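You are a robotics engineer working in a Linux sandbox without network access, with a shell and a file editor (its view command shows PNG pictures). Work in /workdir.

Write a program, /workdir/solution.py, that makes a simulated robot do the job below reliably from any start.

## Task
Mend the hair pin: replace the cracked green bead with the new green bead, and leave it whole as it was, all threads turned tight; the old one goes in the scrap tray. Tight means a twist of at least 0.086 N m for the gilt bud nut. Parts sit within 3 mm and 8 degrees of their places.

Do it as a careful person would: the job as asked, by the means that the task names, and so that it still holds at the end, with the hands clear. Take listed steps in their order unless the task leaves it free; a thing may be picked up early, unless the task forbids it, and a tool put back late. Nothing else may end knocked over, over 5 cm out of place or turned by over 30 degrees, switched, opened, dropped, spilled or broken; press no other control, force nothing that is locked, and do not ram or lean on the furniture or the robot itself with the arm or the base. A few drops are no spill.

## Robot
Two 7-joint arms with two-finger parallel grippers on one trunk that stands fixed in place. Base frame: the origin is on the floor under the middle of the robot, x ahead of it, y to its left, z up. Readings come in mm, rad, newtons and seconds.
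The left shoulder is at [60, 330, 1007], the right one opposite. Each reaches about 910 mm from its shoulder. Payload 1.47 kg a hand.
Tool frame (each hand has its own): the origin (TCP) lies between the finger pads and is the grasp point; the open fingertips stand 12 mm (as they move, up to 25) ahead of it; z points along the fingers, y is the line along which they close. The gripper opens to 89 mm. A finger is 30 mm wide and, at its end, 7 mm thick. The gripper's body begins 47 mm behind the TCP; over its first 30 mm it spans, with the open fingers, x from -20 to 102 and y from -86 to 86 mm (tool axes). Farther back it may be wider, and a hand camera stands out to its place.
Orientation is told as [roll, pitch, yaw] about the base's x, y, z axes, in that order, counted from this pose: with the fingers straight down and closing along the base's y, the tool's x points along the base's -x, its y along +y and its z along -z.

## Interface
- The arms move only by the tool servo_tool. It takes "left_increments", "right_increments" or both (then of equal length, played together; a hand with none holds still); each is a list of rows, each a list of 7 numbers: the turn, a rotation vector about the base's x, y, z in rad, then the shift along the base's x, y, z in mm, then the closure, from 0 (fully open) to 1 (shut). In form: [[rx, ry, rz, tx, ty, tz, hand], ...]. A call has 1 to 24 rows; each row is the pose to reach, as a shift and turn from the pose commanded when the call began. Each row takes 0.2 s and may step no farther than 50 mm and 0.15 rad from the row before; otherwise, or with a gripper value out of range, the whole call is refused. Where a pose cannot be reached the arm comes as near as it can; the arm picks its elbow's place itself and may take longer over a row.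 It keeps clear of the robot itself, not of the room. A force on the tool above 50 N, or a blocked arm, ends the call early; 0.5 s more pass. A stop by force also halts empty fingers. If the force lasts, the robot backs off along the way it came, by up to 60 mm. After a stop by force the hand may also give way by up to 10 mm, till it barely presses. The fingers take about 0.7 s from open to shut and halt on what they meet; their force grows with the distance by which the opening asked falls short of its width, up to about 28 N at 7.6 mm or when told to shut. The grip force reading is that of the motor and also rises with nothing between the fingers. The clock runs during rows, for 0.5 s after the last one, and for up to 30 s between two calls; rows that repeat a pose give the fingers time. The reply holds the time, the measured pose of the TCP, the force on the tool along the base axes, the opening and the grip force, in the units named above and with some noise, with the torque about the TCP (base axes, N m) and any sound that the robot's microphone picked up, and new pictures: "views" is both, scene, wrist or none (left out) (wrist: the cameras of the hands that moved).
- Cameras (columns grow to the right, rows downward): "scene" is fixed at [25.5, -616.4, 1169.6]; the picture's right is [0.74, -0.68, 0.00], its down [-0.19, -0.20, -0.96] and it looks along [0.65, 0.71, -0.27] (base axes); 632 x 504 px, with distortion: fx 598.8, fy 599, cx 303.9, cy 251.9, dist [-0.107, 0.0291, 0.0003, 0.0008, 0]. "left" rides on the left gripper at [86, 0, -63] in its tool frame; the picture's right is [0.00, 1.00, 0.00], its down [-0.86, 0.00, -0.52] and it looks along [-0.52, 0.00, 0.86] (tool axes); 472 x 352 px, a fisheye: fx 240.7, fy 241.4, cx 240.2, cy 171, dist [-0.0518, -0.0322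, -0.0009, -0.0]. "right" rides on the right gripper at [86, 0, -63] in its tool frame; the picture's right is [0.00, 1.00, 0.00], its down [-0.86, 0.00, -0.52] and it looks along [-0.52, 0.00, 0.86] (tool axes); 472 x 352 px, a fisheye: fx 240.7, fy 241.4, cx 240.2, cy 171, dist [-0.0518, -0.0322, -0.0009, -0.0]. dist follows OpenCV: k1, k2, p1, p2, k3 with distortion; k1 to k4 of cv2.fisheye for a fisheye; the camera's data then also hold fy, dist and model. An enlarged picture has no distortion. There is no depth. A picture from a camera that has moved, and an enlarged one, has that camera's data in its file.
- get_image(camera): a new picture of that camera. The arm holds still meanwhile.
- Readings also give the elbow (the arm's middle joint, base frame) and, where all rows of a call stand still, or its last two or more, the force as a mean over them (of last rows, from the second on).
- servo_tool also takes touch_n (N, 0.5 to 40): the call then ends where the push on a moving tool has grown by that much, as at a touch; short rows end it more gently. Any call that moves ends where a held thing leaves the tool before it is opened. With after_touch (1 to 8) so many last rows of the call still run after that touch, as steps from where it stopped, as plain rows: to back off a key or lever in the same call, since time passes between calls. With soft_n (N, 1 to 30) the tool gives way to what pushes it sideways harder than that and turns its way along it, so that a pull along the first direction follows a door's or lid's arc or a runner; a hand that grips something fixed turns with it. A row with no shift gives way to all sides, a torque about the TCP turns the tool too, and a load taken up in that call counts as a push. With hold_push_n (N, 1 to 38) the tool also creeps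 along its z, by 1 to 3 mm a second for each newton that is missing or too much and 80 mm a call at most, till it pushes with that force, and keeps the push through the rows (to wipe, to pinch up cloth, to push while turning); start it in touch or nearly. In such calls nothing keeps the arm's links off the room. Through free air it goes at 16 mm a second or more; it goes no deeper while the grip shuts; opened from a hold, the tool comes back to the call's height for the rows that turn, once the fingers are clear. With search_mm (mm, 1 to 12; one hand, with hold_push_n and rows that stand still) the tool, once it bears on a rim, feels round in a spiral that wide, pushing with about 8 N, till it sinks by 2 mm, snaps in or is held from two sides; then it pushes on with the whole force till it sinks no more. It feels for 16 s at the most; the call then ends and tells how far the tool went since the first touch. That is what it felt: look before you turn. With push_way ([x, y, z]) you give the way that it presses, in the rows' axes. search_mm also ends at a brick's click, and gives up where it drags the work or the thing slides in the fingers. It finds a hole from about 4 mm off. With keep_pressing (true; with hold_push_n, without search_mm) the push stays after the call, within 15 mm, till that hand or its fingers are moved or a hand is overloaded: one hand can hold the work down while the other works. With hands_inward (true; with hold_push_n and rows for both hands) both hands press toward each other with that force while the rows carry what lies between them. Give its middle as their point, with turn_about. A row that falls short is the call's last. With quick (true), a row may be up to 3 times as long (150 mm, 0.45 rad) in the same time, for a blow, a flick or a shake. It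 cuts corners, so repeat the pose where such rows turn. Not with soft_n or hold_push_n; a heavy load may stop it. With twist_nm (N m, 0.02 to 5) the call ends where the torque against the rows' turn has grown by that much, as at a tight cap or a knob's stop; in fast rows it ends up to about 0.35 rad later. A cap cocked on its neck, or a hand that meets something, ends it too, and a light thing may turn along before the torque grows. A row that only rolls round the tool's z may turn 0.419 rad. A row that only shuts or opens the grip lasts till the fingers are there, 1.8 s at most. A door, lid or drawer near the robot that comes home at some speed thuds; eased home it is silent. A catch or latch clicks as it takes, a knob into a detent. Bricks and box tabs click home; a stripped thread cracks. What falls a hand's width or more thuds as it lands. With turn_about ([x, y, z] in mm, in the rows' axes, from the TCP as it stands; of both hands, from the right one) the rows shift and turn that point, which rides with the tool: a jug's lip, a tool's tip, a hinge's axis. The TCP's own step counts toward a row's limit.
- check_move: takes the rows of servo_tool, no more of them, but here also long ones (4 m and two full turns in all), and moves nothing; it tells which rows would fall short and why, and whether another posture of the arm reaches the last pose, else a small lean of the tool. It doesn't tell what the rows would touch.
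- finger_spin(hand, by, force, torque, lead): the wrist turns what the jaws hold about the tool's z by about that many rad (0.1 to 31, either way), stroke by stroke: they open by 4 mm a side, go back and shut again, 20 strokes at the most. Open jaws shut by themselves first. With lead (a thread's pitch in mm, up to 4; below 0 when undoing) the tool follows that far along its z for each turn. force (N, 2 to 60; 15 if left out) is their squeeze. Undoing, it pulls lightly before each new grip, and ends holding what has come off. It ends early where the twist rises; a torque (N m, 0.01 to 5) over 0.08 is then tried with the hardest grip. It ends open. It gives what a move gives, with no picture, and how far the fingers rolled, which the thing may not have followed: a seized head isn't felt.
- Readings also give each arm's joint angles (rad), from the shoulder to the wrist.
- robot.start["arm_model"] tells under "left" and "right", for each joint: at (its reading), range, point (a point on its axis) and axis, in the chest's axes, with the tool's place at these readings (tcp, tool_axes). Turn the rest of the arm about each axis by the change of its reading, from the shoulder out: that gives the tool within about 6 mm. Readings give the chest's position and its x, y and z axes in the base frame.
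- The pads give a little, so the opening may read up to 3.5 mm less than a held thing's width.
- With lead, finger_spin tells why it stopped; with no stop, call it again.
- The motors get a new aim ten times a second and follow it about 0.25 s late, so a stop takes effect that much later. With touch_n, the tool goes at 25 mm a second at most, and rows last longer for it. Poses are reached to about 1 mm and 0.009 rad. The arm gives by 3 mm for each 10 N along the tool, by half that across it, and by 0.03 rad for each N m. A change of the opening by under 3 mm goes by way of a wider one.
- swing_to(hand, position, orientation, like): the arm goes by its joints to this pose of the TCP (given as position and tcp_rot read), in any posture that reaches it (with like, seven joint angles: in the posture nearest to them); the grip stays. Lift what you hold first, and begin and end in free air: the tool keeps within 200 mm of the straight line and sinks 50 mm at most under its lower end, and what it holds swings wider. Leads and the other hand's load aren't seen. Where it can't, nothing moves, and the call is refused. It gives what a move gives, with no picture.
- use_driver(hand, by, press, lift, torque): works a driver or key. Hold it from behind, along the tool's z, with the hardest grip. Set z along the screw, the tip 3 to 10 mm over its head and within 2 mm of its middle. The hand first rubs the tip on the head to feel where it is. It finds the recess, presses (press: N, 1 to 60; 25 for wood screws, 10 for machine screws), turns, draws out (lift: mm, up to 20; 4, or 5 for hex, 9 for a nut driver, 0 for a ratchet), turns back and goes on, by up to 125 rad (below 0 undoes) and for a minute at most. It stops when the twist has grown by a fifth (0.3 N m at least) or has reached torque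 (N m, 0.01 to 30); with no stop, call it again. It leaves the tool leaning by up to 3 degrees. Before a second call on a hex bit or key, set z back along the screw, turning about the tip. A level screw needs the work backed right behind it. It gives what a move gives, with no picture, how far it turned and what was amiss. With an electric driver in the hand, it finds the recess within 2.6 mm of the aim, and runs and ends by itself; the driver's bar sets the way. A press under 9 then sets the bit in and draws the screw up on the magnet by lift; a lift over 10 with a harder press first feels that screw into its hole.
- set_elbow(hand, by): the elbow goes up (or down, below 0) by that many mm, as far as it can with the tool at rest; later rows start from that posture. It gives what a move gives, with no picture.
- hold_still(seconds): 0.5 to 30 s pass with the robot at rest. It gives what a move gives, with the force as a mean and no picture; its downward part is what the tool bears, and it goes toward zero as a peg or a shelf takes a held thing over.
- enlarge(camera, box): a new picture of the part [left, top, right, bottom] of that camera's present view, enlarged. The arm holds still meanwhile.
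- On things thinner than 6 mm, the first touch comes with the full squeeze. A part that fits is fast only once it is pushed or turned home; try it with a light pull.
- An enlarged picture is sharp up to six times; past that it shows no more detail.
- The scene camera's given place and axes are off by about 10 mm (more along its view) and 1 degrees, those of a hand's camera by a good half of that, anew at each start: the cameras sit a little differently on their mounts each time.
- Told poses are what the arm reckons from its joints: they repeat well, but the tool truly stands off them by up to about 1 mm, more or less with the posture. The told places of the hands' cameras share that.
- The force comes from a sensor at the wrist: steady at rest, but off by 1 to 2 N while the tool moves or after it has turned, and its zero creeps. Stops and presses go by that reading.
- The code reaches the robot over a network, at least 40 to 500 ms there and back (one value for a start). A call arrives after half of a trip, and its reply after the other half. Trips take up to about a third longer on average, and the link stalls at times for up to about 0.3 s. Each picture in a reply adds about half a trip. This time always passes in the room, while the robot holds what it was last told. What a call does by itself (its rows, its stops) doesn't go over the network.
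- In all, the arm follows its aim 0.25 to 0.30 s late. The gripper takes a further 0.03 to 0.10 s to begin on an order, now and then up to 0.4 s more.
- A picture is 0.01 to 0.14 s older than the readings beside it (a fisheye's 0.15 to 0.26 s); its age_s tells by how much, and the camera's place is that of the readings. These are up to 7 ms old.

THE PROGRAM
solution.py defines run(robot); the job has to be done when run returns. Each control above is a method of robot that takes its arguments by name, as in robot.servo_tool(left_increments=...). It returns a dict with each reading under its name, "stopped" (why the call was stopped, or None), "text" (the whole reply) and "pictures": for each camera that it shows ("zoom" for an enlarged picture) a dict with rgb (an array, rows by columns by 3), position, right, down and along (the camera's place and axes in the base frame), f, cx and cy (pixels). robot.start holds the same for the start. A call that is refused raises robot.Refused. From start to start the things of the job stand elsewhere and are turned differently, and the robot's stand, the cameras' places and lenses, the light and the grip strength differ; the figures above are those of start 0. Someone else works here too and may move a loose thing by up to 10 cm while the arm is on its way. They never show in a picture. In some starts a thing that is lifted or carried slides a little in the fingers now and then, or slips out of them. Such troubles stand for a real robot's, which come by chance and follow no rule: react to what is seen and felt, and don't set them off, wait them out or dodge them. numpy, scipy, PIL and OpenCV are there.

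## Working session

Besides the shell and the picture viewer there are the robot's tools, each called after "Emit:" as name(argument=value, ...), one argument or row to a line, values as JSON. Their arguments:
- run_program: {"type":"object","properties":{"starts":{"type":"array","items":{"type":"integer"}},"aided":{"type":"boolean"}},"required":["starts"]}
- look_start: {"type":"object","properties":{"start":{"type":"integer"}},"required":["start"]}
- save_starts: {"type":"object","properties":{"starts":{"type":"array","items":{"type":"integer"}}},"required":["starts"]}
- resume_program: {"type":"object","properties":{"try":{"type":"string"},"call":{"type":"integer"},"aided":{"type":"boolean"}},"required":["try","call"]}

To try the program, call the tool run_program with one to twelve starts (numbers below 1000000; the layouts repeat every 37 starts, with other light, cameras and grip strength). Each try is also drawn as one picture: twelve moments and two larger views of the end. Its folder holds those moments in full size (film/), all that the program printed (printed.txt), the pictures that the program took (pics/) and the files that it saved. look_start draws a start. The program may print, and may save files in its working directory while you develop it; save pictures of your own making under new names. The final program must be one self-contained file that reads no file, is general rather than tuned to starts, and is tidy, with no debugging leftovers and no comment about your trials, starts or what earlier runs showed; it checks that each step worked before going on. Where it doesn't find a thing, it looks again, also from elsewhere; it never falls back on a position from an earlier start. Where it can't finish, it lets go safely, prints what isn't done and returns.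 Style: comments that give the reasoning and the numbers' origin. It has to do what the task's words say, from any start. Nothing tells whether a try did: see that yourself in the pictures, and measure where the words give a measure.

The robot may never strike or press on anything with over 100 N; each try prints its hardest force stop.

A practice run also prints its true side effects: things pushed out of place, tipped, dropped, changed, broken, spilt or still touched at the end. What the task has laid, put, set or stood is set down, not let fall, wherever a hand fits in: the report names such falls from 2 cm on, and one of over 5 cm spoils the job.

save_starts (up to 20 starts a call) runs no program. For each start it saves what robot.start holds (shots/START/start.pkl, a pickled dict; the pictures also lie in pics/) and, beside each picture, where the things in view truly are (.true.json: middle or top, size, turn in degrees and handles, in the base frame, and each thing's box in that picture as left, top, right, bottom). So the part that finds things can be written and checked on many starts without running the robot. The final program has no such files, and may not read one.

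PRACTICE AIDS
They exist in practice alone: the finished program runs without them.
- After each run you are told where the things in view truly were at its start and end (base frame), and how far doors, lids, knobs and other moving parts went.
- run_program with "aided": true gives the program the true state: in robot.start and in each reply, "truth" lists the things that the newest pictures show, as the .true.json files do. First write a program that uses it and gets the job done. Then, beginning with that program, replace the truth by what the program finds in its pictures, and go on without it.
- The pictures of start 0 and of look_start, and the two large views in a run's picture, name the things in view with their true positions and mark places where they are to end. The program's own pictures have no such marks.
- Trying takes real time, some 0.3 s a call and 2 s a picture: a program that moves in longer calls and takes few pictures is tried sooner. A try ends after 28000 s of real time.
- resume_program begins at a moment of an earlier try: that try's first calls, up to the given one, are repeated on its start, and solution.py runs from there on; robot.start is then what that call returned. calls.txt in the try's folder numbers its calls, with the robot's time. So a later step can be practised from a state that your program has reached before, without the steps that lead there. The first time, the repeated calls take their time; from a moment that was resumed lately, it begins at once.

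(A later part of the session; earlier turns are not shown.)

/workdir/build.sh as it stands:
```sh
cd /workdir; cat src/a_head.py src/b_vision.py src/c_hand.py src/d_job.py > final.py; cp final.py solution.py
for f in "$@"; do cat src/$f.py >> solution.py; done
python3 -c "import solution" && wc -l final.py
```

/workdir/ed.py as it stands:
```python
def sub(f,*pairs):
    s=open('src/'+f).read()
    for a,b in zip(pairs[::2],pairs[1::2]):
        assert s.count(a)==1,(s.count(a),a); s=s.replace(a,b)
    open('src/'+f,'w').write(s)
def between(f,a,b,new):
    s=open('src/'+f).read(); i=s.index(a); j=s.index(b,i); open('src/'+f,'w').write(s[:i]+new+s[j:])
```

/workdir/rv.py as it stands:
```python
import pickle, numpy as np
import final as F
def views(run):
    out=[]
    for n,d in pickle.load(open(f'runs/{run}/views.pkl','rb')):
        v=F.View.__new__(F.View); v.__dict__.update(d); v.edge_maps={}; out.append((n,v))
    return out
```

Emit:
resume_program(
  try="009_start46",
  call=217,
  aided=true,
)

```text
start 46: the program ran to its end; ended at 897 s after 277 calls; force stops 1, the hardest at 51 N; side effects: pin bud is still touched; picture: runs/030_start46/film.png
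truly, at the start (base frame, mm): gilt foot cup middle [675.0, 20.0, 773.0], turned -90.0 degrees; new green bead middle [673.0, 319.0, 730.0], turned -165.0 degrees; fluted gilt bead middle [675.0, 20.0, 803.0], turned -90.0 degrees; red bead middle [675.0, 20.0, 816.0], turned -90.0 degrees; large petal ring middle [675.0, 20.0, 829.0], turned -90.0 degrees; white bead middle [675.0, 20.0, 841.0], turned -90.0 degrees; small petal ring middle [675.0, 20.0, 852.0], turned -90.0 degrees; blue bead middle [675.0, 20.0, 864.0], turned -90.0 degrees; gilt bud nut middle [675.0, 20.0, 882.0], turned -90.0 degrees; cracked green bead middle [675.0, 20.0, 788.0], turned -90.0 degrees; pin scrap top [690.0, -180.0, 724.0], turned -90.0 degrees
truly, at the end (base frame, mm): gilt foot cup middle [675.0, 20.0, 773.0], turned -89.0 degrees; new green bead middle [675.0, 20.0, 788.0], turned 159.0 degrees; fluted gilt bead middle [675.0, 20.0, 803.0], turned -86.0 degrees; red bead middle [675.0, 20.0, 816.0], turned -89.0 degrees; large petal ring middle [675.0, 20.0, 829.0], turned -90.0 degrees; white bead middle [675.0, 20.0, 841.0], turned -89.0 degrees; small petal ring middle [675.0, 20.0, 852.0], turned -89.0 degrees; blue bead middle [675.0, 20.0, 864.0], turned -90.0 degrees; gilt bud nut middle [675.0, 20.0, 882.0], turned -91.0 degrees; cracked green bead middle [691.0, -177.0, 734.0], turned -98.0 degrees; pin scrap top [690.0, -180.0, 724.0], turned -90.0 degrees; hair pin leaflet middle [847.0, 25.0, 853.0], turned -91.0 degrees; scrap tray middle [690.0, -180.0, 730.0], turned -90.0 degrees; iron wire spool middle [815.0, 310.0, 738.0], turned -90.0 degrees; steel wire spool middle [815.0, -275.0, 738.0], turned -90.0 degrees; brass wire spool middle [895.0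, -265.0, 738.0], turned -90.0 degrees
truly, parts that move: vice screw bar turns from 0 (shut) to 200 (open) degrees: 0 at the start, 0 to 0 on the way, 0 at the end
```

```bash
cd /workdir; cat > t12.py <<'E'
import numpy as np, sys, cv2
D=np.load(f'runs/{sys.argv[1]}/tq.npy')
print('rest',D[D[:,0]==0,2])
for k in (1,2):
    d=D[D[:,0]==k]
    for i in range(0,len(d),5): print(k,np.degrees(d[i,1]).round(),d[i:i+5,3],d[i:i+5,2],d[i:i+5,2].mean().round(3),d[i,4:])
E
python3 t12.py $(ls runs | tail -1)
```

```text
rest [0.01 0.01 0.01 0.01 0.01 0.01 0.   0.  ]
1 39.0 [-100. -100. -100. -100. -100.] [ 0.05 -0.1  -0.1  -0.06 -0.07] -0.056 [ 0.3 -1.7  0.4]
1 45.0 [-99. -99. -99. -99. -99.] [-0.1  -0.12 -0.1  -0.14 -0.13] -0.118 [-0.3 -4.  -0.2]
1 51.0 [-98. -98. -98. -97. -97.] [-0.17 -0.16 -0.19 -0.13 -0.17] -0.164 [-0.3 -4.7  0.1]
1 56.0 [-97. -96. -96. -96. -95.] [-0.18 -0.11 -0.15 -0.18 -0.14] -0.152 [-1.9 -6.3 -0.1]
1 62.0 [-95. -95. -95. -94. -94.] [-0.12 -0.1  -0.11 -0.12 -0.11] -0.112 [-1.1 -7.  -0.1]
1 67.0 [-94. -94. -93. -93. -93.] [-0.1  -0.15 -0.11 -0.13 -0.16] -0.13 [-1.1 -8.9 -0.6]
1 73.0 [-93. -92. -92. -91. -91.] [-0.16 -0.19 -0.22 -0.21 -0.17] -0.19 [  2.1 -10.8  -2.8]
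1 78.0 [-91. -90. -90. -89. -89.] [-0.17 -0.23 -0.22 -0.17 -0.2 ] -0.198 [  4.  -13.8  -2.8]
1 84.0 [-88. -88. -87. -87. -86.] [-0.2  -0.22 -0.17 -0.16 -0.12] -0.174 [  5.9 -15.7  -3.6]
1 89.0 [-86. -86. -85. -85. -85.] [-0.14 -0.13 -0.14 -0.14 -0.15] -0.14 [  7.4 -19.1  -4.5]
2 95.0 [-85. -84. -84. -84. -84.] [-0.1   0.   -0.01  0.   -0.01] -0.024 [ 10.3 -19.7  -5.1]
2 89.0 [-84. -84. -84. -84. -84.] [0.   0.01 0.   0.03 0.05] 0.018 [ 17.5 -23.9  -7.9]
2 84.0 [-84. -84. -84. -84. -84.] [0.06 0.12 0.12 0.17 0.17] 0.128 [ 22.1 -24.7  -7.9]
2 79.0 [-85. -85. -85. -85. -86.] [0.23 0.22 0.25 0.26 0.31] 0.254 [ 29.4 -26.9  -9.6]
2 73.0 [-86. -86. -86. -86. -87.] [0.26 0.02 0.2  0.15 0.14] 0.154 [ 36.4 -27.8 -10. ]
2 67.0 [-87. -87. -87. -87. -87.] [0.14 0.12 0.11 0.09 0.04] 0.1 [15.8 -9.1 -4. ]
2 61.0 [-87. -87. -87. -87. -87.] [0.06 0.08 0.07 0.06 0.11] 0.076 [ 18.1 -10.7  -3.7]
2 56.0 [-87. -87. -88. -88. -88.] [0.11 0.09 0.09 0.12 0.08] 0.098 [ 19.3 -12.7  -3.6]
2 50.0 [-88. -88. -88. -89. -89.] [0.11 0.1  0.09 0.09 0.08] 0.094 [ 15.  -12.1  -0.2]
2 44.0 [-89. -89. -89. -89. -89.] [0.07 0.1  0.07 0.07 0.07] 0.076 [ 11.4 -11.4  -0.2]
2 39.0 [-89. -89. -89. -89. -89.] [0.02 0.08 0.08 0.03 0.09] 0.06 [ 1.3 -6.4  0. ]
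2 33.0 [-89. -90. -90. -90. -90.] [0.09 0.1  0.08 0.1  0.12] 0.098 [-2.3 -6.4  0.1]
2 27.0 [-90. -90. -90. -91. -91.] [0.09 0.13 0.14 0.11 0.12] 0.118 [-5.2 -4.3  0.3]
2 22.0 [-91. -91. -91. -91. -91.] [0.1  0.09 0.12 0.15 0.12] 0.116 [-4.5 -5.1  0. ]
```

```bash
cd /workdir; sh build.sh z_dev; grep -n "Not done" final.py
```

```text
1196 final.py
1192:        print("Not done: " + "; ".join(words.format(part.name) for part, _, words in steps) + ".")
```

```bash
cd /workdir; python3 - <<'E'
from ed import *
sub('d_job.py','words.format(part.name) for part, _, words in steps','words for words, *_ in steps')
E
sh build.sh z_dev
```

```text
1196 final.py
```

Emit:
run_program(
  starts=[50,53,54,56,60,63,64,65,70,71,72,73],
)

```text
start 50: the program ran to its end; ended at 889 s after 277 calls; force stops 0; side effects: none; picture: runs/031_start50/film.png
truly, at the start (base frame, mm): gilt foot cup middle [675.0, 70.0, 773.0], turned -90.0 degrees; new green bead middle [591.0, 250.0, 730.0], turned -135.0 degrees; fluted gilt bead middle [675.0, 70.0, 803.0], turned -90.0 degrees; red bead middle [675.0, 70.0, 816.0], turned -90.0 degrees; large petal ring middle [675.0, 70.0, 829.0], turned -90.0 degrees; white bead middle [675.0, 70.0, 841.0], turned -90.0 degrees; small petal ring middle [675.0, 70.0, 852.0], turned -90.0 degrees; blue bead middle [675.0, 70.0, 864.0], turned -90.0 degrees; gilt bud nut middle [675.0, 70.0, 882.0], turned -90.0 degrees; cracked green bead middle [675.0, 70.0, 788.0], turned -90.0 degrees; pin scrap top [690.0, -130.0, 724.0], turned -90.0 degrees
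truly, at the end (base frame, mm): gilt foot cup middle [675.0, 70.0, 773.0], turned -90.0 degrees; new green bead middle [675.0, 70.0, 788.0], turned -128.0 degrees; fluted gilt bead middle [675.0, 70.0, 803.0], turned -90.0 degrees; red bead middle [675.0, 70.0, 816.0], turned -90.0 degrees; large petal ring middle [675.0, 70.0, 829.0], turned -90.0 degrees; white bead middle [675.0, 70.0, 841.0], turned -89.0 degrees; small petal ring middle [675.0, 70.0, 852.0], turned -89.0 degrees; blue bead middle [675.0, 70.0, 864.0], turned -89.0 degrees; gilt bud nut middle [675.0, 70.0, 882.0], turned -104.0 degrees; cracked green bead middle [692.0, -128.0, 734.0], turned -103.0 degrees; pin scrap top [690.0, -130.0, 724.0], turned -90.0 degrees; hair pin leaflet middle [846.0, 70.0, 853.0], turned -90.0 degrees; iron wire spool middle [815.0, 360.0, 738.0], turned -90.0 degrees; vice screw bar middle [350.0, -575.0, 866.0], turned to 0.0 degrees (shut 0.0, open 200.0); steel casting flask middle [705.0, 535.0, 795.0], turned -90.0 degrees; copper wire spool middle [810.0, 445.0, 738.0], turned -90.0 degrees
truly, parts that move: vice screw bar turns from 0 (shut) to 200 (open) degrees: 0 at the start, 0 to 0 on the way, 0 at the end; vice jaw slides from 0 (shut) to 80 (open) mm: 0 at the start, 0 to 0 on the way, 0 at the end
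The hair pin is mended, and the cracked bead is in the scrap tray.

start 53: the program ran to its end; ended at 319 s after 80 calls; force stops 0; side effects: none; picture: runs/031_start53/film.png
truly, at the start (base frame, mm): gilt foot cup middle [675.0, 20.0, 773.0], turned -90.0 degrees; new green bead middle [583.0, 130.0, 730.0], turned -43.0 degrees; fluted gilt bead middle [675.0, 20.0, 803.0], turned -90.0 degrees; red bead middle [675.0, 20.0, 816.0], turned -90.0 degrees; large petal ring middle [675.0, 20.0, 829.0], turned -90.0 degrees; white bead middle [675.0, 20.0, 841.0], turned -90.0 degrees; small petal ring middle [675.0, 20.0, 852.0], turned -90.0 degrees; blue bead middle [675.0, 20.0, 864.0], turned -90.0 degrees; gilt bud nut middle [675.0, 20.0, 882.0], turned -90.0 degrees; cracked green bead middle [675.0, 20.0, 788.0], turned -90.0 degrees; pin scrap top [690.0, -180.0, 724.0], turned -90.0 degrees
truly, at the end (base frame, mm): gilt foot cup middle [675.0, 20.0, 773.0], turned -90.0 degrees; new green bead middle [583.0, 130.0, 730.0], turned -43.0 degrees; fluted gilt bead middle [675.0, 20.0, 803.0], turned -90.0 degrees; red bead middle [675.0, 20.0, 816.0], turned -90.0 degrees; large petal ring middle [675.0, 20.0, 829.0], turned -90.0 degrees; white bead middle [675.0, 20.0, 841.0], turned -90.0 degrees; small petal ring middle [675.0, 20.0, 852.0], turned -90.0 degrees; blue bead middle [680.0, 89.0, 728.0], turned -74.0 degrees; gilt bud nut middle [629.0, 213.0, 732.0], turned -68.0 degrees; cracked green bead middle [675.0, 20.0, 788.0], turned -90.0 degrees; pin scrap top [690.0, -180.0, 724.0], turned -90.0 degrees; hair pin leaflet middle [846.0, 18.0, 853.0], turned -91.0 degrees; iron wire spool middle [815.0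, 310.0, 738.0], turned -90.0 degrees; steel casting flask middle [705.0, 485.0, 795.0], turned -90.0 degrees; copper wire spool middle [810.0, 395.0, 738.0], turned -90.0 degrees; vice screw bar middle [350.0, -625.0, 866.0], turned to 0.0 degrees (shut 0.0, open 200.0)
truly, parts that move: vice screw bar turns from 0 (shut) to 200 (open) degrees: 0 at the start, 0 to 0 on the way, 0 at the end
Trying again, as stopped in row 10 (left hand): the held thing left the tool; the commanded pose is now the measured one.
Trying again, as something is in the way of the blue bead.
Trying again, as something is in the way of the blue bead.
Trying again, as something is in the way of the blue bead.
Trying again, as something is in the way of the blue bead.
Trying again, as something is in the way of the blue bead.
Stopped, as 6 tries with the blue bead failed.
Not done: take off the blue bead; take off the small petal ring; take off the white bead; take off the large petal ring; take off the red bead; take off the fluted gilt bead; put the cracked bead in the scrap tray; thread the new green bead; thread the fluted gilt bead; thread the red bead; thread the large petal ring; thread the white bead; thread the small petal ring; thread the blue bead; screw the nut tight; see that the cracked bead is still in the tray.

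start 54: the program ran to its end; ended at 906 s after 270 calls; force stops 0; side effects: none; picture: runs/031_start54/film.png
truly, at the start (base frame, mm): gilt foot cup middle [675.0, -180.0, 773.0], turned -90.0 degrees; new green bead middle [560.0, 66.0, 730.0], turned -9.0 degrees; fluted gilt bead middle [675.0, -180.0, 803.0], turned -90.0 degrees; red bead middle [675.0, -180.0, 816.0], turned -90.0 degrees; large petal ring middle [675.0, -180.0, 829.0], turned -90.0 degrees; white bead middle [675.0, -180.0, 841.0], turned -90.0 degrees; small petal ring middle [675.0, -180.0, 852.0], turned -90.0 degrees; blue bead middle [675.0, -180.0, 864.0], turned -90.0 degrees; gilt bud nut middle [675.0, -180.0, 882.0], turned -90.0 degrees; cracked green bead middle [675.0, -180.0, 788.0], turned -90.0 degrees; pin scrap top [641.0, -74.0, 724.0], turned 56.0 degrees
truly, at the end (base frame, mm): gilt foot cup middle [675.0, -180.0, 773.0], turned -90.0 degrees; new green bead middle [675.0, -180.0, 788.0], turned -54.0 degrees; fluted gilt bead middle [675.0, -180.0, 803.0], turned -89.0 degrees; red bead middle [675.0, -181.0, 816.0], turned -89.0 degrees; large petal ring middle [675.0, -180.0, 829.0], turned -89.0 degrees; white bead middle [675.0, -180.0, 841.0], turned -89.0 degrees; small petal ring middle [675.0, -180.0, 852.0], turned -87.0 degrees; blue bead middle [675.0, -180.0, 864.0], turned -89.0 degrees; gilt bud nut middle [675.0, -180.0, 882.0], turned 28.0 degrees; cracked green bead middle [643.0, -74.0, 734.0], turned -79.0 degrees; pin scrap top [641.0, -74.0, 724.0], turned 56.0 degrees; hair pin leaflet middle [836.0, -172.0, 853.0], turned -89.0 degrees; scrap tray middle [641.0, -74.0, 730.0], turned 56.0 degrees; steel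 wire spool middle [815.0, -475.0, 738.0], turned -90.0 degrees; brass wire spool middle [895.0, -465.0, 738.0], turned -90.0 degrees
The hair pin is mended, and the cracked bead is in the scrap tray.

start 56: the program ran to its end; ended at 862 s after 264 calls; force stops 0; side effects: none; picture: runs/031_start56/film.png
truly, at the start (base frame, mm): gilt foot cup middle [675.0, 20.0, 773.0], turned -90.0 degrees; new green bead middle [619.0, 92.0, 730.0], turned 66.0 degrees; fluted gilt bead middle [675.0, 20.0, 803.0], turned -90.0 degrees; red bead middle [675.0, 20.0, 816.0], turned -90.0 degrees; large petal ring middle [675.0, 20.0, 829.0], turned -90.0 degrees; white bead middle [675.0, 20.0, 841.0], turned -90.0 degrees; small petal ring middle [675.0, 20.0, 852.0], turned -90.0 degrees; blue bead middle [675.0, 20.0, 864.0], turned -90.0 degrees; gilt bud nut middle [675.0, 20.0, 882.0], turned -90.0 degrees; cracked green bead middle [675.0, 20.0, 788.0], turned -90.0 degrees; pin scrap top [690.0, -180.0, 724.0], turned -90.0 degrees
truly, at the end (base frame, mm): gilt foot cup middle [675.0, 20.0, 773.0], turned -90.0 degrees; new green bead middle [675.0, 20.0, 788.0], turned 63.0 degrees; fluted gilt bead middle [675.0, 20.0, 803.0], turned -91.0 degrees; red bead middle [675.0, 20.0, 816.0], turned -91.0 degrees; large petal ring middle [675.0, 20.0, 829.0], turned -90.0 degrees; white bead middle [675.0, 20.0, 841.0], turned -89.0 degrees; small petal ring middle [675.0, 20.0, 852.0], turned -89.0 degrees; blue bead middle [675.0, 20.0, 864.0], turned -86.0 degrees; gilt bud nut middle [675.0, 20.0, 882.0], turned -154.0 degrees; cracked green bead middle [692.0, -178.0, 734.0], turned -102.0 degrees; pin scrap top [690.0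, -180.0, 724.0], turned -90.0 degrees; hair pin leaflet middle [844.0, 26.0, 853.0], turned -90.0 degrees; iron wire spool middle [815.0, 310.0, 738.0], turned -90.0 degrees; steel casting flask middle [705.0, 485.0, 795.0], turned -90.0 degrees; copper wire spool middle [810.0, 395.0, 738.0], turned -90.0 degrees; vice screw bar middle [350.0, -625.0, 866.0], turned to 0.0 degrees (shut 0.0, open 200.0)
truly, parts that move: vice screw bar turns from 0 (shut) to 200 (open) degrees: 0 at the start, 0 to 0 on the way, 0 at the end
The hair pin is mended, and the cracked bead is in the scrap tray.

start 60: the program ran to its end; ended at 844 s after 320 calls; force stops 0; side effects: none; picture: runs/031_start60/film.png
truly, at the start (base frame, mm): gilt foot cup middle [675.0, -80.0, 773.0], turned -90.0 degrees; new green bead middle [567.0, 79.0, 730.0], turned 126.0 degrees; fluted gilt bead middle [675.0, -80.0, 803.0], turned -90.0 degrees; red bead middle [675.0, -80.0, 816.0], turned -90.0 degrees; large petal ring middle [675.0, -80.0, 829.0], turned -90.0 degrees; white bead middle [675.0, -80.0, 841.0], turned -90.0 degrees; small petal ring middle [675.0, -80.0, 852.0], turned -90.0 degrees; blue bead middle [675.0, -80.0, 864.0], turned -90.0 degrees; gilt bud nut middle [675.0, -80.0, 882.0], turned -90.0 degrees; cracked green bead middle [675.0, -80.0, 788.0], turned -90.0 degrees; pin scrap top [570.0, -53.0, 724.0], turned 106.0 degrees
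truly, at the end (base frame, mm): gilt foot cup middle [675.0, -80.0, 773.0], turned -90.0 degrees; new green bead middle [675.0, -80.0, 788.0], turned 109.0 degrees; fluted gilt bead middle [675.0, -80.0, 803.0], turned -90.0 degrees; red bead middle [675.0, -80.0, 816.0], turned -90.0 degrees; large petal ring middle [677.0, 120.0, 725.0], turned -76.0 degrees; white bead middle [629.0, 88.0, 726.0], turned -76.0 degrees; small petal ring middle [677.0, 48.0, 725.0], turned -80.0 degrees; blue bead middle [677.0, -200.0, 726.0], turned -100.0 degrees; gilt bud nut middle [629.0, -248.0, 732.0], turned -114.0 degrees; cracked green bead middle [570.0, -52.0, 734.0], turned -84.0 degrees; pin scrap top [570.0, -53.0, 724.0], turned 106.0 degrees; scrap tray middle [570.0, -53.0, 730.0], turned 106.0 degrees; hair pin leaflet middle [825.0, -77.0, 853.0], turned -88.0 degrees; steel wire spool middle [815.0, -375.0, 738.0], turned -90.0 degrees; brass wire spool middle [895.0, -365.0, 738.0], turned -90.0 degrees
Trying again, as the large petal ring is not to be found.
Trying again, as the large petal ring is not to be found.
Trying again, as the large petal ring is not to be found.
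Trying again, as the large petal ring is not to be found.
Trying again, as the large petal ring is not to be found.
Trying again, as the large petal ring is not to be found.
Stopped, as 6 tries with the large petal ring failed.
Not done: thread the large petal ring; thread the white bead; thread the small petal ring; thread the blue bead; screw the nut tight; see that the cracked bead is still in the tray.

start 63: the program ran to its end; ended at 921 s after 376 calls; force stops 0; side effects: none; picture: runs/031_start63/film.png
truly, at the start (base frame, mm): gilt foot cup middle [675.0, 120.0, 773.0], turned -90.0 degrees; new green bead middle [559.0, 158.0, 730.0], turned 101.0 degrees; fluted gilt bead middle [675.0, 120.0, 803.0], turned -90.0 degrees; red bead middle [675.0, 120.0, 816.0], turned -90.0 degrees; large petal ring middle [675.0, 120.0, 829.0], turned -90.0 degrees; white bead middle [675.0, 120.0, 841.0], turned -90.0 degrees; small petal ring middle [675.0, 120.0, 852.0], turned -90.0 degrees; blue bead middle [675.0, 120.0, 864.0], turned -90.0 degrees; gilt bud nut middle [675.0, 120.0, 882.0], turned -90.0 degrees; cracked green bead middle [675.0, 120.0, 788.0], turned -90.0 degrees; pin scrap top [612.0, 53.0, 724.0], turned -81.0 degrees
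truly, at the end (base frame, mm): gilt foot cup middle [675.0, 120.0, 773.0], turned -90.0 degrees; new green bead middle [675.0, 120.0, 788.0], turned 102.0 degrees; fluted gilt bead middle [675.0, 120.0, 803.0], turned -90.0 degrees; red bead middle [675.0, 120.0, 816.0], turned -92.0 degrees; large petal ring middle [678.0, 312.0, 725.0], turned -73.0 degrees; white bead middle [621.0, -40.0, 726.0], turned -104.0 degrees; small petal ring middle [677.0, 239.0, 725.0], turned -79.0 degrees; blue bead middle [677.0, -17.0, 726.0], turned -100.0 degrees; gilt bud nut middle [630.0, 271.0, 732.0], turned -84.0 degrees; cracked green bead middle [613.0, 54.0, 734.0], turned -98.0 degrees; pin scrap top [612.0, 53.0, 724.0], turned -81.0 degrees; scrap tray middle [612.0, 53.0, 730.0], turned -81.0 degrees; hair pin leaflet middle [832.0, 119.0, 853.0], turned -93.0 degrees; vice screw bar middle [350.0, -525.0, 866.0], turned to 0.0 degrees (shut 0.0, open 200.0); iron wire spool middle [815.0, 410.0, 738.0], turned -90.0 degrees; vice jaw middle [350.0, -600.0, 890.0], slid to 0.0 (shut 0.0, open 80.0)
truly, parts that move: vice screw bar turns from 0 (shut) to 200 (open) degrees: 0 at the start, 0 to 0 on the way, 0 at the end; vice jaw slides from 0 (shut) to 80 (open) mm: 0 at the start, 0 to 0 on the way, 0 at the end
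Trying again, as the large petal ring is not to be found.
Trying again, as the large petal ring is not to be found.
Trying again, as the large petal ring is not to be found.
Trying again, as the large petal ring is not to be found.
Trying again, as the large petal ring is not to be found.
Trying again, as the large petal ring is not to be found.
Stopped, as 6 tries with the large petal ring failed.
Not done: thread the large petal ring; thread the white bead; thread the small petal ring; thread the blue bead; screw the nut tight; see that the cracked bead is still in the tray.

start 64: the program ran to its end; ended at 879 s after 291 calls; force stops 0; side effects: none; picture: runs/031_start64/film.png
truly, at the start (base frame, mm): gilt foot cup middle [675.0, -80.0, 773.0], turned -90.0 degrees; new green bead middle [613.0, 68.0, 730.0], turned -122.0 degrees; fluted gilt bead middle [675.0, -80.0, 803.0], turned -90.0 degrees; red bead middle [675.0, -80.0, 816.0], turned -90.0 degrees; large petal ring middle [675.0, -80.0, 829.0], turned -90.0 degrees; white bead middle [675.0, -80.0, 841.0], turned -90.0 degrees; small petal ring middle [675.0, -80.0, 852.0], turned -90.0 degrees; blue bead middle [675.0, -80.0, 864.0], turned -90.0 degrees; gilt bud nut middle [675.0, -80.0, 882.0], turned -90.0 degrees; cracked green bead middle [675.0, -80.0, 788.0], turned -90.0 degrees; pin scrap top [593.0, -84.0, 724.0], turned -122.0 degrees
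truly, at the end (base frame, mm): gilt foot cup middle [675.0, -80.0, 773.0], turned -90.0 degrees; new green bead middle [675.0, -80.0, 788.0], turned -135.0 degrees; fluted gilt bead middle [675.0, -81.0, 803.0], turned -93.0 degrees; red bead middle [675.0, -80.0, 816.0], turned -89.0 degrees; large petal ring middle [675.0, -80.0, 829.0], turned -89.0 degrees; white bead middle [675.0, -80.0, 841.0], turned -90.0 degrees; small petal ring middle [675.0, -81.0, 852.0], turned -90.0 degrees; blue bead middle [675.0, -81.0, 864.0], turned -89.0 degrees; gilt bud nut middle [675.0, -80.0, 882.0], turned 70.0 degrees; cracked green bead middle [594.0, -83.0, 734.0], turned -87.0 degrees; pin scrap top [593.0, -84.0, 724.0], turned -122.0 degrees; scrap tray middle [593.0, -84.0, 730.0], turned -122.0 degrees; hair pin leaflet middle [814.0, -56.0, 853.0], turned -90.0 degrees; steel wire spool middle [815.0, -375.0, 738.0], turned -90.0 degrees; brass wire spool middle [895.0, -365.0, 738.0], turned -90.0 degrees
Trying again, as stopped in row 2 (right hand): the held thing left the tool; the commanded pose is now the measured one.
The hair pin is mended, and the cracked bead is in the scrap tray.

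start 65: the program ran to its end; ended at 919 s after 267 calls; force stops 0; side effects: none; picture: runs/031_start65/film.png
truly, at the start (base frame, mm): gilt foot cup middle [675.0, 120.0, 773.0], turned -90.0 degrees; new green bead middle [622.0, 225.0, 730.0], turned 154.0 degrees; fluted gilt bead middle [675.0, 120.0, 803.0], turned -90.0 degrees; red bead middle [675.0, 120.0, 816.0], turned -90.0 degrees; large petal ring middle [675.0, 120.0, 829.0], turned -90.0 degrees; white bead middle [675.0, 120.0, 841.0], turned -90.0 degrees; small petal ring middle [675.0, 120.0, 852.0], turned -90.0 degrees; blue bead middle [675.0, 120.0, 864.0], turned -90.0 degrees; gilt bud nut middle [675.0, 120.0, 882.0], turned -90.0 degrees; cracked green bead middle [675.0, 120.0, 788.0], turned -90.0 degrees; pin scrap top [646.0, 25.0, 724.0], turned 164.0 degrees
truly, at the end (base frame, mm): gilt foot cup middle [675.0, 120.0, 773.0], turned -90.0 degrees; new green bead middle [675.0, 119.0, 788.0], turned 145.0 degrees; fluted gilt bead middle [675.0, 119.0, 803.0], turned -91.0 degrees; red bead middle [675.0, 120.0, 816.0], turned -91.0 degrees; large petal ring middle [675.0, 119.0, 829.0], turned -91.0 degrees; white bead middle [675.0, 120.0, 841.0], turned -90.0 degrees; small petal ring middle [675.0, 120.0, 852.0], turned -90.0 degrees; blue bead middle [675.0, 120.0, 864.0], turned -90.0 degrees; gilt bud nut middle [675.0, 120.0, 882.0], turned -170.0 degrees; cracked green bead middle [645.0, 26.0, 734.0], turned -99.0 degrees; pin scrap top [646.0, 25.0, 724.0], turned 164.0 degrees; vice screw bar middle [350.0, -525.0, 866.0], turned to 0.0 degrees (shut 0.0, open 200.0); hair pin leaflet middle [833.0, 118.0, 853.0], turned -90.0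 degrees; scrap tray middle [646.0, 25.0, 730.0], turned 164.0 degrees; iron wire spool middle [815.0, 410.0, 738.0], turned -90.0 degrees; vice jaw middle [350.0, -600.0, 890.0], slid to 0.0 (shut 0.0, open 80.0)
truly, parts that move: vice screw bar turns from 0 (shut) to 200 (open) degrees: 0 at the start, 0 to 0 on the way, 0 at the end; vice jaw slides from 0 (shut) to 80 (open) mm: 0 at the start, 0 to 0 on the way, 0 at the end
The hair pin is mended, and the cracked bead is in the scrap tray.

start 70: the program ran to its end; ended at 1023 s after 293 calls; force stops 0; side effects: none; picture: runs/031_start70/film.png
truly, at the start (base frame, mm): gilt foot cup middle [675.0, 20.0, 773.0], turned -90.0 degrees; new green bead middle [617.0, 15.0, 730.0], turned -139.0 degrees; fluted gilt bead middle [675.0, 20.0, 803.0], turned -90.0 degrees; red bead middle [675.0, 20.0, 816.0], turned -90.0 degrees; large petal ring middle [675.0, 20.0, 829.0], turned -90.0 degrees; white bead middle [675.0, 20.0, 841.0], turned -90.0 degrees; small petal ring middle [675.0, 20.0, 852.0], turned -90.0 degrees; blue bead middle [675.0, 20.0, 864.0], turned -90.0 degrees; gilt bud nut middle [675.0, 20.0, 882.0], turned -90.0 degrees; cracked green bead middle [675.0, 20.0, 788.0], turned -90.0 degrees; pin scrap top [690.0, -180.0, 724.0], turned -90.0 degrees
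truly, at the end (base frame, mm): gilt foot cup middle [675.0, 20.0, 773.0], turned -90.0 degrees; new green bead middle [675.0, 20.0, 788.0], turned -147.0 degrees; fluted gilt bead middle [675.0, 19.0, 803.0], turned -90.0 degrees; red bead middle [675.0, 20.0, 816.0], turned -90.0 degrees; large petal ring middle [675.0, 20.0, 829.0], turned -89.0 degrees; white bead middle [675.0, 20.0, 841.0], turned -89.0 degrees; small petal ring middle [675.0, 19.0, 852.0], turned -89.0 degrees; blue bead middle [675.0, 20.0, 864.0], turned -90.0 degrees; gilt bud nut middle [675.0, 20.0, 882.0], turned -156.0 degrees; cracked green bead middle [692.0, -181.0, 734.0], turned -102.0 degrees; pin scrap top [690.0, -180.0, 724.0], turned -90.0 degrees; hair pin leaflet middle [846.0, 20.0, 853.0], turned -90.0 degrees; iron wire spool middle [815.0, 310.0, 738.0], turned -90.0 degrees; steel casting flask middle [705.0, 485.0, 795.0], turned -90.0 degrees; copper wire spool middle [810.0, 395.0, 738.0], turned -90.0 degrees; vice screw bar middle [350.0, -625.0, 866.0], turned to 0.0 degrees (shut 0.0, open 200.0)
truly, parts that move: vice screw bar turns from 0 (shut) to 200 (open) degrees: 0 at the start, 0 to 0 on the way, 0 at the end
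Trying again, as the gilt bud nut is not in the fingers.
Stopped, as it found no way there; nothing moved.
Not done: screw the nut tight; see that the cracked bead is still in the tray.

start 71: the program ran to its end; ended at 934 s after 289 calls; force stops 0; side effects: none; picture: runs/031_start71/film.png
truly, at the start (base frame, mm): gilt foot cup middle [675.0, -30.0, 773.0], turned -90.0 degrees; new green bead middle [599.0, 237.0, 730.0], turned 167.0 degrees; fluted gilt bead middle [675.0, -30.0, 803.0], turned -90.0 degrees; red bead middle [675.0, -30.0, 816.0], turned -90.0 degrees; large petal ring middle [675.0, -30.0, 829.0], turned -90.0 degrees; white bead middle [675.0, -30.0, 841.0], turned -90.0 degrees; small petal ring middle [675.0, -30.0, 852.0], turned -90.0 degrees; blue bead middle [675.0, -30.0, 864.0], turned -90.0 degrees; gilt bud nut middle [675.0, -30.0, 882.0], turned -90.0 degrees; cracked green bead middle [675.0, -30.0, 788.0], turned -90.0 degrees; pin scrap top [600.0, 30.0, 724.0], turned 172.0 degrees
truly, at the end (base frame, mm): gilt foot cup middle [675.0, -31.0, 773.0], turned -90.0 degrees; new green bead middle [675.0, -30.0, 788.0], turned 147.0 degrees; fluted gilt bead middle [675.0, -30.0, 803.0], turned -123.0 degrees; red bead middle [675.0, -31.0, 816.0], turned -93.0 degrees; large petal ring middle [675.0, -30.0, 829.0], turned -95.0 degrees; white bead middle [675.0, -30.0, 841.0], turned -93.0 degrees; small petal ring middle [675.0, -30.0, 852.0], turned -92.0 degrees; blue bead middle [675.0, -30.0, 864.0], turned -90.0 degrees; gilt bud nut middle [675.0, -30.0, 882.0], turned -160.0 degrees; cracked green bead middle [600.0, 32.0, 734.0], turned -82.0 degrees; pin scrap top [600.0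, 30.0, 724.0], turned 172.0 degrees; scrap tray middle [600.0, 30.0, 730.0], turned 172.0 degrees; hair pin leaflet middle [815.0, -11.0, 853.0], turned -90.0 degrees; steel wire spool middle [815.0, -325.0, 738.0], turned -90.0 degrees; brass wire spool middle [895.0, -315.0, 738.0], turned -90.0 degrees
Trying again, as stopped in row 15 (right hand): the held thing left the tool; the commanded pose is now the measured one.
The hair pin is mended, and the cracked bead is in the scrap tray.

start 72: the program ran to its end; ended at 928 s after 271 calls; force stops 0; side effects: none; picture: runs/031_start72/film.png
truly, at the start (base frame, mm): gilt foot cup middle [675.0, 70.0, 773.0], turned -90.0 degrees; new green bead middle [578.0, 352.0, 730.0], turned 1.0 degrees; fluted gilt bead middle [675.0, 70.0, 803.0], turned -90.0 degrees; red bead middle [675.0, 70.0, 816.0], turned -90.0 degrees; large petal ring middle [675.0, 70.0, 829.0], turned -90.0 degrees; white bead middle [675.0, 70.0, 841.0], turned -90.0 degrees; small petal ring middle [675.0, 70.0, 852.0], turned -90.0 degrees; blue bead middle [675.0, 70.0, 864.0], turned -90.0 degrees; gilt bud nut middle [675.0, 70.0, 882.0], turned -90.0 degrees; cracked green bead middle [675.0, 70.0, 788.0], turned -90.0 degrees; pin scrap top [690.0, -130.0, 724.0], turned -90.0 degrees
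truly, at the end (base frame, mm): gilt foot cup middle [675.0, 70.0, 773.0], turned -90.0 degrees; new green bead middle [675.0, 70.0, 788.0], turned -74.0 degrees; fluted gilt bead middle [675.0, 70.0, 803.0], turned -89.0 degrees; red bead middle [675.0, 70.0, 816.0], turned -89.0 degrees; large petal ring middle [675.0, 70.0, 829.0], turned -90.0 degrees; white bead middle [675.0, 70.0, 841.0], turned -81.0 degrees; small petal ring middle [675.0, 70.0, 852.0], turned -89.0 degrees; blue bead middle [675.0, 70.0, 864.0], turned -90.0 degrees; gilt bud nut middle [675.0, 70.0, 882.0], turned -160.0 degrees; cracked green bead middle [692.0, -128.0, 734.0], turned -103.0 degrees; pin scrap top [690.0, -130.0, 724.0], turned -90.0 degrees; hair pin leaflet middle [845.0, 79.0, 853.0], turned -89.0 degrees; iron wire spool middle [815.0, 360.0, 738.0], turned -90.0 degrees; vice screw bar middle [350.0, -575.0, 866.0], turned to 0.0 degrees (shut 0.0, open 200.0); steel casting flask middle [705.0, 535.0, 795.0], turned -90.0 degrees; copper wire spool middle [810.0, 445.0, 738.0], turned -90.0 degrees
truly, parts that move: vice screw bar turns from 0 (shut) to 200 (open) degrees: 0 at the start, 0 to 0 on the way, 0 at the end; vice jaw slides from 0 (shut) to 80 (open) mm: 0 at the start, 0 to 0 on the way, 0 at the end
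The hair pin is mended, and the cracked bead is in the scrap tray.

start 73: the program ran to its end; ended at 888 s after 339 calls; force stops 0; side effects: none; picture: runs/031_start73/film.png
truly, at the start (base frame, mm): gilt foot cup middle [675.0, 20.0, 773.0], turned -90.0 degrees; new green bead middle [692.0, 99.0, 730.0], turned 115.0 degrees; fluted gilt bead middle [675.0, 20.0, 803.0], turned -90.0 degrees; red bead middle [675.0, 20.0, 816.0], turned -90.0 degrees; large petal ring middle [675.0, 20.0, 829.0], turned -90.0 degrees; white bead middle [675.0, 20.0, 841.0], turned -90.0 degrees; small petal ring middle [675.0, 20.0, 852.0], turned -90.0 degrees; blue bead middle [675.0, 20.0, 864.0], turned -90.0 degrees; gilt bud nut middle [675.0, 20.0, 882.0], turned -90.0 degrees; cracked green bead middle [675.0, 20.0, 788.0], turned -90.0 degrees; pin scrap top [690.0, -180.0, 724.0], turned -90.0 degrees
truly, at the end (base frame, mm): gilt foot cup middle [675.0, 19.0, 773.0], turned -90.0 degrees; new green bead middle [675.0, 20.0, 788.0], turned 116.0 degrees; fluted gilt bead middle [675.0, 20.0, 803.0], turned -89.0 degrees; red bead middle [675.0, 20.0, 816.0], turned -89.0 degrees; large petal ring middle [675.0, 20.0, 829.0], turned -86.0 degrees; white bead middle [675.0, 20.0, 841.0], turned -89.0 degrees; small petal ring middle [670.0, 155.0, 725.0], turned -78.0 degrees; blue bead middle [661.0, -92.0, 726.0], turned -97.0 degrees; gilt bud nut middle [629.0, 220.0, 732.0], turned -66.0 degrees; cracked green bead middle [691.0, -179.0, 734.0], turned -102.0 degrees; pin scrap top [690.0, -180.0, 724.0], turned -90.0 degrees; hair pin leaflet middle [847.0, 19.0, 853.0], turned -90.0 degrees; iron wire spool middle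 [815.0, 310.0, 738.0], turned -90.0 degrees; steel casting flask middle [705.0, 485.0, 795.0], turned -90.0 degrees; copper wire spool middle [810.0, 395.0, 738.0], turned -90.0 degrees; vice screw bar middle [350.0, -625.0, 866.0], turned to 0.0 degrees (shut 0.0, open 200.0)
truly, parts that move: vice screw bar turns from 0 (shut) to 200 (open) degrees: 0 at the start, 0 to 0 on the way, 0 at the end
Trying again, as the small petal ring is not to be found.
Trying again, as the small petal ring is not to be found.
Trying again, as the small petal ring is not to be found.
Trying again, as the small petal ring is not to be found.
Trying again, as the small petal ring is not to be found.
Stopped, as it found no way there; nothing moved.
Not done: thread the small petal ring; thread the blue bead; screw the nut tight; see that the cracked bead is still in the tray.
```

```bash
cd /workdir; for s in 60 63 73; do echo == $s; grep -B33 "find_lying" runs/031_start$s/trace.txt | awk '!/fit_level/ || !seen[$1]++' | cut -c1-150 | head -12; done
```

```text
== 60
172 542s approach(large petal ring [676.33, 121.0] (0.87)) -> (0.87 0.25) 
175 553s lower(([666.74, 118.58, 788.71] <a>)) -> -0.31 ([666.6, 118.7, 788.4] F [0.1, -0.1, 0.0] 27.60 )
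176 553s fit_level(<a> [676.33, 121.0, 720.83] 15) -> ([676.09, 121.28, 720.83] 0.82) 
176 553s find_lying(large petal ring [676.33, 121.0, 720.83]) -> None 
--
182 562s approach(large petal ring [674.57, 122.69] (0.87)) -> (0.87 0.25) 
185 573s lower(([664.98, 120.23, 788.71] <a>)) -> 0.19 ([664.6, 119.9, 788.9] F [0.5, 0.1, 0.2] 27.60 )
186 573s fit_level(<a> [674.57, 122.69, 720.83] 15) -> ([676.38, 121.17, 720.83] 0.82) 
186 573s find_lying(large petal ring [674.57, 122.69, 720.83]) -> None 
--
192 583s approach(large petal ring [674.57, 122.69] (0.87)) -> (0.87 0.25) 
195 594s lower(([664.98, 120.23, 788.71] <a>)) -> -0.01 ([664.9, 119.8, 788.7] F [0.2, 0.4, 0.1] 27.60 )
== 63
139 446s approach(fluted gilt bead [613.79, 327.56] (0.87)) -> (0.87 0.38) 
142 457s lower(([604.6, 323.89, 788.01] <a>)) -> -0.11 ([604.6, 323.8, 787.9] F [-0.1, -0.4, -0.2] 31.60 )
143 457s fit_level(<a> [613.79, 327.56, 720.13] 15) -> ([613.55, 327.3, 720.13] 0.67) 
143 457s find_lying(fluted gilt bead [613.79, 327.56, 720.13]) -> ([615.09, 326.14] (1.57 -3.04)) 
--
155 487s approach(fluted gilt bead [630.13, 383.3] (0.87)) -> (0.87 0.48) 
158 498s lower(([621.34, 378.76, 788.01] <a>)) -> 0.09 ([621.1, 378.7, 788.1] F [0.1, -0.3, -0.2] 31.60 )
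159 498s fit_level(<a> [630.13, 383.3, 720.13] 15) -> ([640.34, 388.23, 720.13] 0.65) 
159 498s find_lying(fluted gilt bead [630.13, 383.3, 720.13]) -> None 
--
220 610s approach(large petal ring [678.4, 311.99] (0.87)) -> (0.87 0.35) 
223 621s lower(([669.13, 308.55, 788.01] <a>)) -> -0.11 ([669.4, 308.3, 787.9] F [0.0, 0.2, -0.2] 27.60 )
== 73
207 611s approach(small petal ring [669.05, 155.48] (0.87)) -> (0.87 0.10) 
210 621s lower(([659.21, 154.45, 787.52] <a>)) -> 0.38 ([659.3, 154.5, 787.9] F [-0.3, -0.1, -0.2] 26.90 )
211 621s fit_level(<a> [669.05, 155.48, 719.64] 15) -> ([670.19, 154.83, 719.64] 0.84) 
211 621s find_lying(small petal ring [669.05, 155.48, 719.64]) -> None 
--
217 628s approach(small petal ring [671.04, 157.96] (0.87)) -> (0.87 0.11) 
220 640s lower(([661.21, 156.88, 787.52] <a>)) -> 0.18 ([661.2, 156.7, 787.7] F [-0.1, 0.2, 0.5] 26.90 )
221 640s fit_level(<a> [671.04, 157.96, 719.64] 15) -> ([670.03, 154.77, 719.64] 0.84) 
221 640s find_lying(small petal ring [671.04, 157.96, 719.64]) -> None 
--
227 649s approach(small petal ring [667.04, 155.96] (0.87)) -> (0.87 0.10) 
230 662s lower(([657.2, 154.93, 787.52] <a>)) -> -0.12 ([657.7, 154.5, 787.4] F [-0.1, -0.2, 0.3] 26.90 )
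```

```bash
cd /workdir; python3 - <<'E'
import rv, cv2, numpy as np
ims=[]
for r,n in (('60',176),('63',143),('63',159),('63',224),('73',211),('53',0),('53',1),('53',2)):
    V=rv.views('031_start'+r)
    if r=='53': n,v=[x for x in V if not x[1].fisheye and x[0]>40][n]
    else: v=dict(V)[n]
    im=cv2.resize(v.rgb,(320,320)).copy(); cv2.putText(im,f'{r} {n}',(5,20),0,0.6,(255,255,0),2); ims.append(im)
cv2.imwrite('pics/a.png',np.vstack([np.hstack(ims[i:i+4]) for i in range(0,8,4)])[...,::-1])
E
grep -v "fit_level" runs/031_start53/trace.txt | cut -c1-170 | awk '$1>=38'
```

```text
39 248s lower(([664.98, 21.18, 886.86] <a>)) -> -0.16 ([664.9, 21.1, 886.7] F [0.2, -0.4, 0.2] 25.60 )
40 250s set_fingers(0) -> None ([664.9, 21.0, 886.9] F [0.0, -0.4, 0.2] 16.10 )
41 251s take(blue bead) -> None 
41 251s free_spot(blue bead 0.87) -> [676.84, 140.37] 
42 !! heard: thud
42 !! stopped in row 10 (left hand): the held thing left the tool; the commanded pose is now the measured one
43 255s set_fingers(24) -> None ([668.0, 139.8, 912.7] F [0.1, -0.1, 0.0] 24.00 )
43 255s approach(blue bead [676.71, 139.68] (0.87)) -> (0.87 0.08) 
46 265s lower(([666.85, 138.84, 787.66] <a>)) -> 0.44 ([667.5, 139.5, 788.1] F [0.2, 0.1, 0.1] 30.00 )
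47 265s find_lying(blue bead [676.71, 139.68, 719.78]) -> None 
53 272s approach(blue bead [680.84, 90.37]) -> (0.87 -0.33) 
53 272s approach(blue bead [812.84, 166.37]) -> () 
53 272s approach(blue bead [812.84, 196.37]) -> () 
53 272s approach(blue bead [680.84, 90.37] (0.87)) -> (0.87 -0.33) 
56 284s lower(([671.49, 93.61, 787.66] <a>)) -> 0.54 ([671.6, 93.7, 788.2] F [0.0, 0.3, 0.0] 30.00 )
57 284s find_lying(blue bead [680.84, 90.37, 719.78]) -> ([679.31, 89.02] (1.57 -2.83)) 
57 284s locate(blue bead) -> ([679.31, 89.02] (1.57 -2.83)) 
57 284s stand_up(blue bead [679.31, 89.02] 1.57 -2.83) -> False 
57 284s approach(blue bead [679.31, 89.02]) -> (0.87 -0.34) 
59 289s lower(([669.98, 92.29, 748.86] <a>)) -> 4.44 ([670.3, 92.6, 753.3] F [0.2, 0.3, 0.4] 25.90 stopped in row 12 (left hand): the force on the tool changed)
59 289s take(blue bead) RAISED something is in the way of the blue bead
59 289s approach(blue bead [679.31, 89.02] (0.87)) -> (0.87 -0.34) 
61 291s lower(([669.98, 92.29, 787.66] <a>)) -> 0.14 ([670.0, 91.9, 787.8] F [0.0, 0.0, -0.1] 30.00 )
62 291s find_lying(blue bead [679.31, 89.02, 719.78]) -> ([679.53, 89.12] (1.57 -2.83)) 
62 291s locate(blue bead) -> ([679.53, 89.12] (1.57 -2.83)) 
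62 291s stand_up(blue bead [679.53, 89.12] 1.57 -2.83) -> False 
62 291s approach(blue bead [679.53, 89.12]) -> (0.87 -0.34) 
64 295s lower(([670.19, 92.38, 748.86] <a>)) -> 4.84 ([670.4, 92.4, 753.7] F [-0.2, 0.5, 0.7] 25.60 stopped in row 11 (left hand): the force on the tool changed)
64 295s take(blue bead) RAISED something is in the way of the blue bead
64 295s approach(blue bead [679.53, 89.12] (0.87)) -> (0.87 -0.34) 
66 297s lower(([670.19, 92.38, 787.66] <a>)) -> -0.16 ([669.4, 93.0, 787.5] F [0.0, 0.0, 0.2] 29.50 )
67 297s find_lying(blue bead [679.53, 89.12, 719.78]) -> ([679.39, 89.17] (1.57 -2.83)) 
67 297s locate(blue bead) -> ([679.39, 89.17] (1.57 -2.83)) 
67 297s stand_up(blue bead [679.39, 89.17] 1.57 -2.83) -> False 
67 297s approach(blue bead [679.39, 89.17]) -> (0.87 -0.34) 
69 302s lower(([670.05, 92.43, 748.86] <a>)) -> 4.64 ([670.2, 92.3, 753.5] F [0.0, 0.2, 0.8] 25.60 stopped in row 11 (left hand): the force on the tool changed)
69 302s take(blue bead) RAISED something is in the way of the blue bead
69 302s approach(blue bead [679.39, 89.17] (0.87)) -> (0.87 -0.34) 
71 304s lower(([670.05, 92.43, 787.66] <a>)) -> -0.06 ([669.3, 92.1, 787.6] F [0.0, 0.1, -0.2] 29.50 )
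72 304s find_lying(blue bead [679.39, 89.17, 719.78]) -> ([679.36, 89.07] (1.57 -2.83)) 
72 304s locate(blue bead) -> ([679.36, 89.07] (1.57 -2.83)) 
72 304s stand_up(blue bead [679.36, 89.07] 1.57 -2.83) -> False 
72 304s approach(blue bead [679.36, 89.07]) -> (0.87 -0.34) 
74 309s lower(([670.02, 92.33, 748.86] <a>)) -> 4.84 ([669.6, 92.3, 753.7] F [0.0, 0.0, 0.4] 25.60 stopped in row 11 (left hand): the force on the tool changed)
74 309s take(blue bead) RAISED something is in the way of the blue bead
74 309s approach(blue bead [679.36, 89.07] (0.87)) -> (0.87 -0.34) 
76 312s lower(([670.02, 92.33, 787.66] <a>)) -> -0.66 ([670.2, 92.4, 787.0] F [0.0, 0.0, 0.1] 29.50 )
77 312s find_lying(blue bead [679.36, 89.07, 719.78]) -> ([679.17, 88.95] (1.57 -2.83)) 
77 312s locate(blue bead) -> ([679.17, 88.95] (1.57 -2.83)) 
77 312s stand_up(blue bead [679.17, 88.95] 1.57 -2.83) -> False 
77 312s approach(blue bead [679.17, 88.95]) -> (0.87 -0.34) 
79 316s lower(([669.83, 92.21, 748.86] <a>)) -> 4.54 ([670.3, 92.5, 753.4] F [0.1, 0.3, 0.4] 25.60 stopped in row 11 (left hand): the force on the tool changed)
79 316s take(blue bead) RAISED something is in the way of the blue bead
79 316s bring(blue bead .) RAISED 6 tries with the blue bead failed
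```

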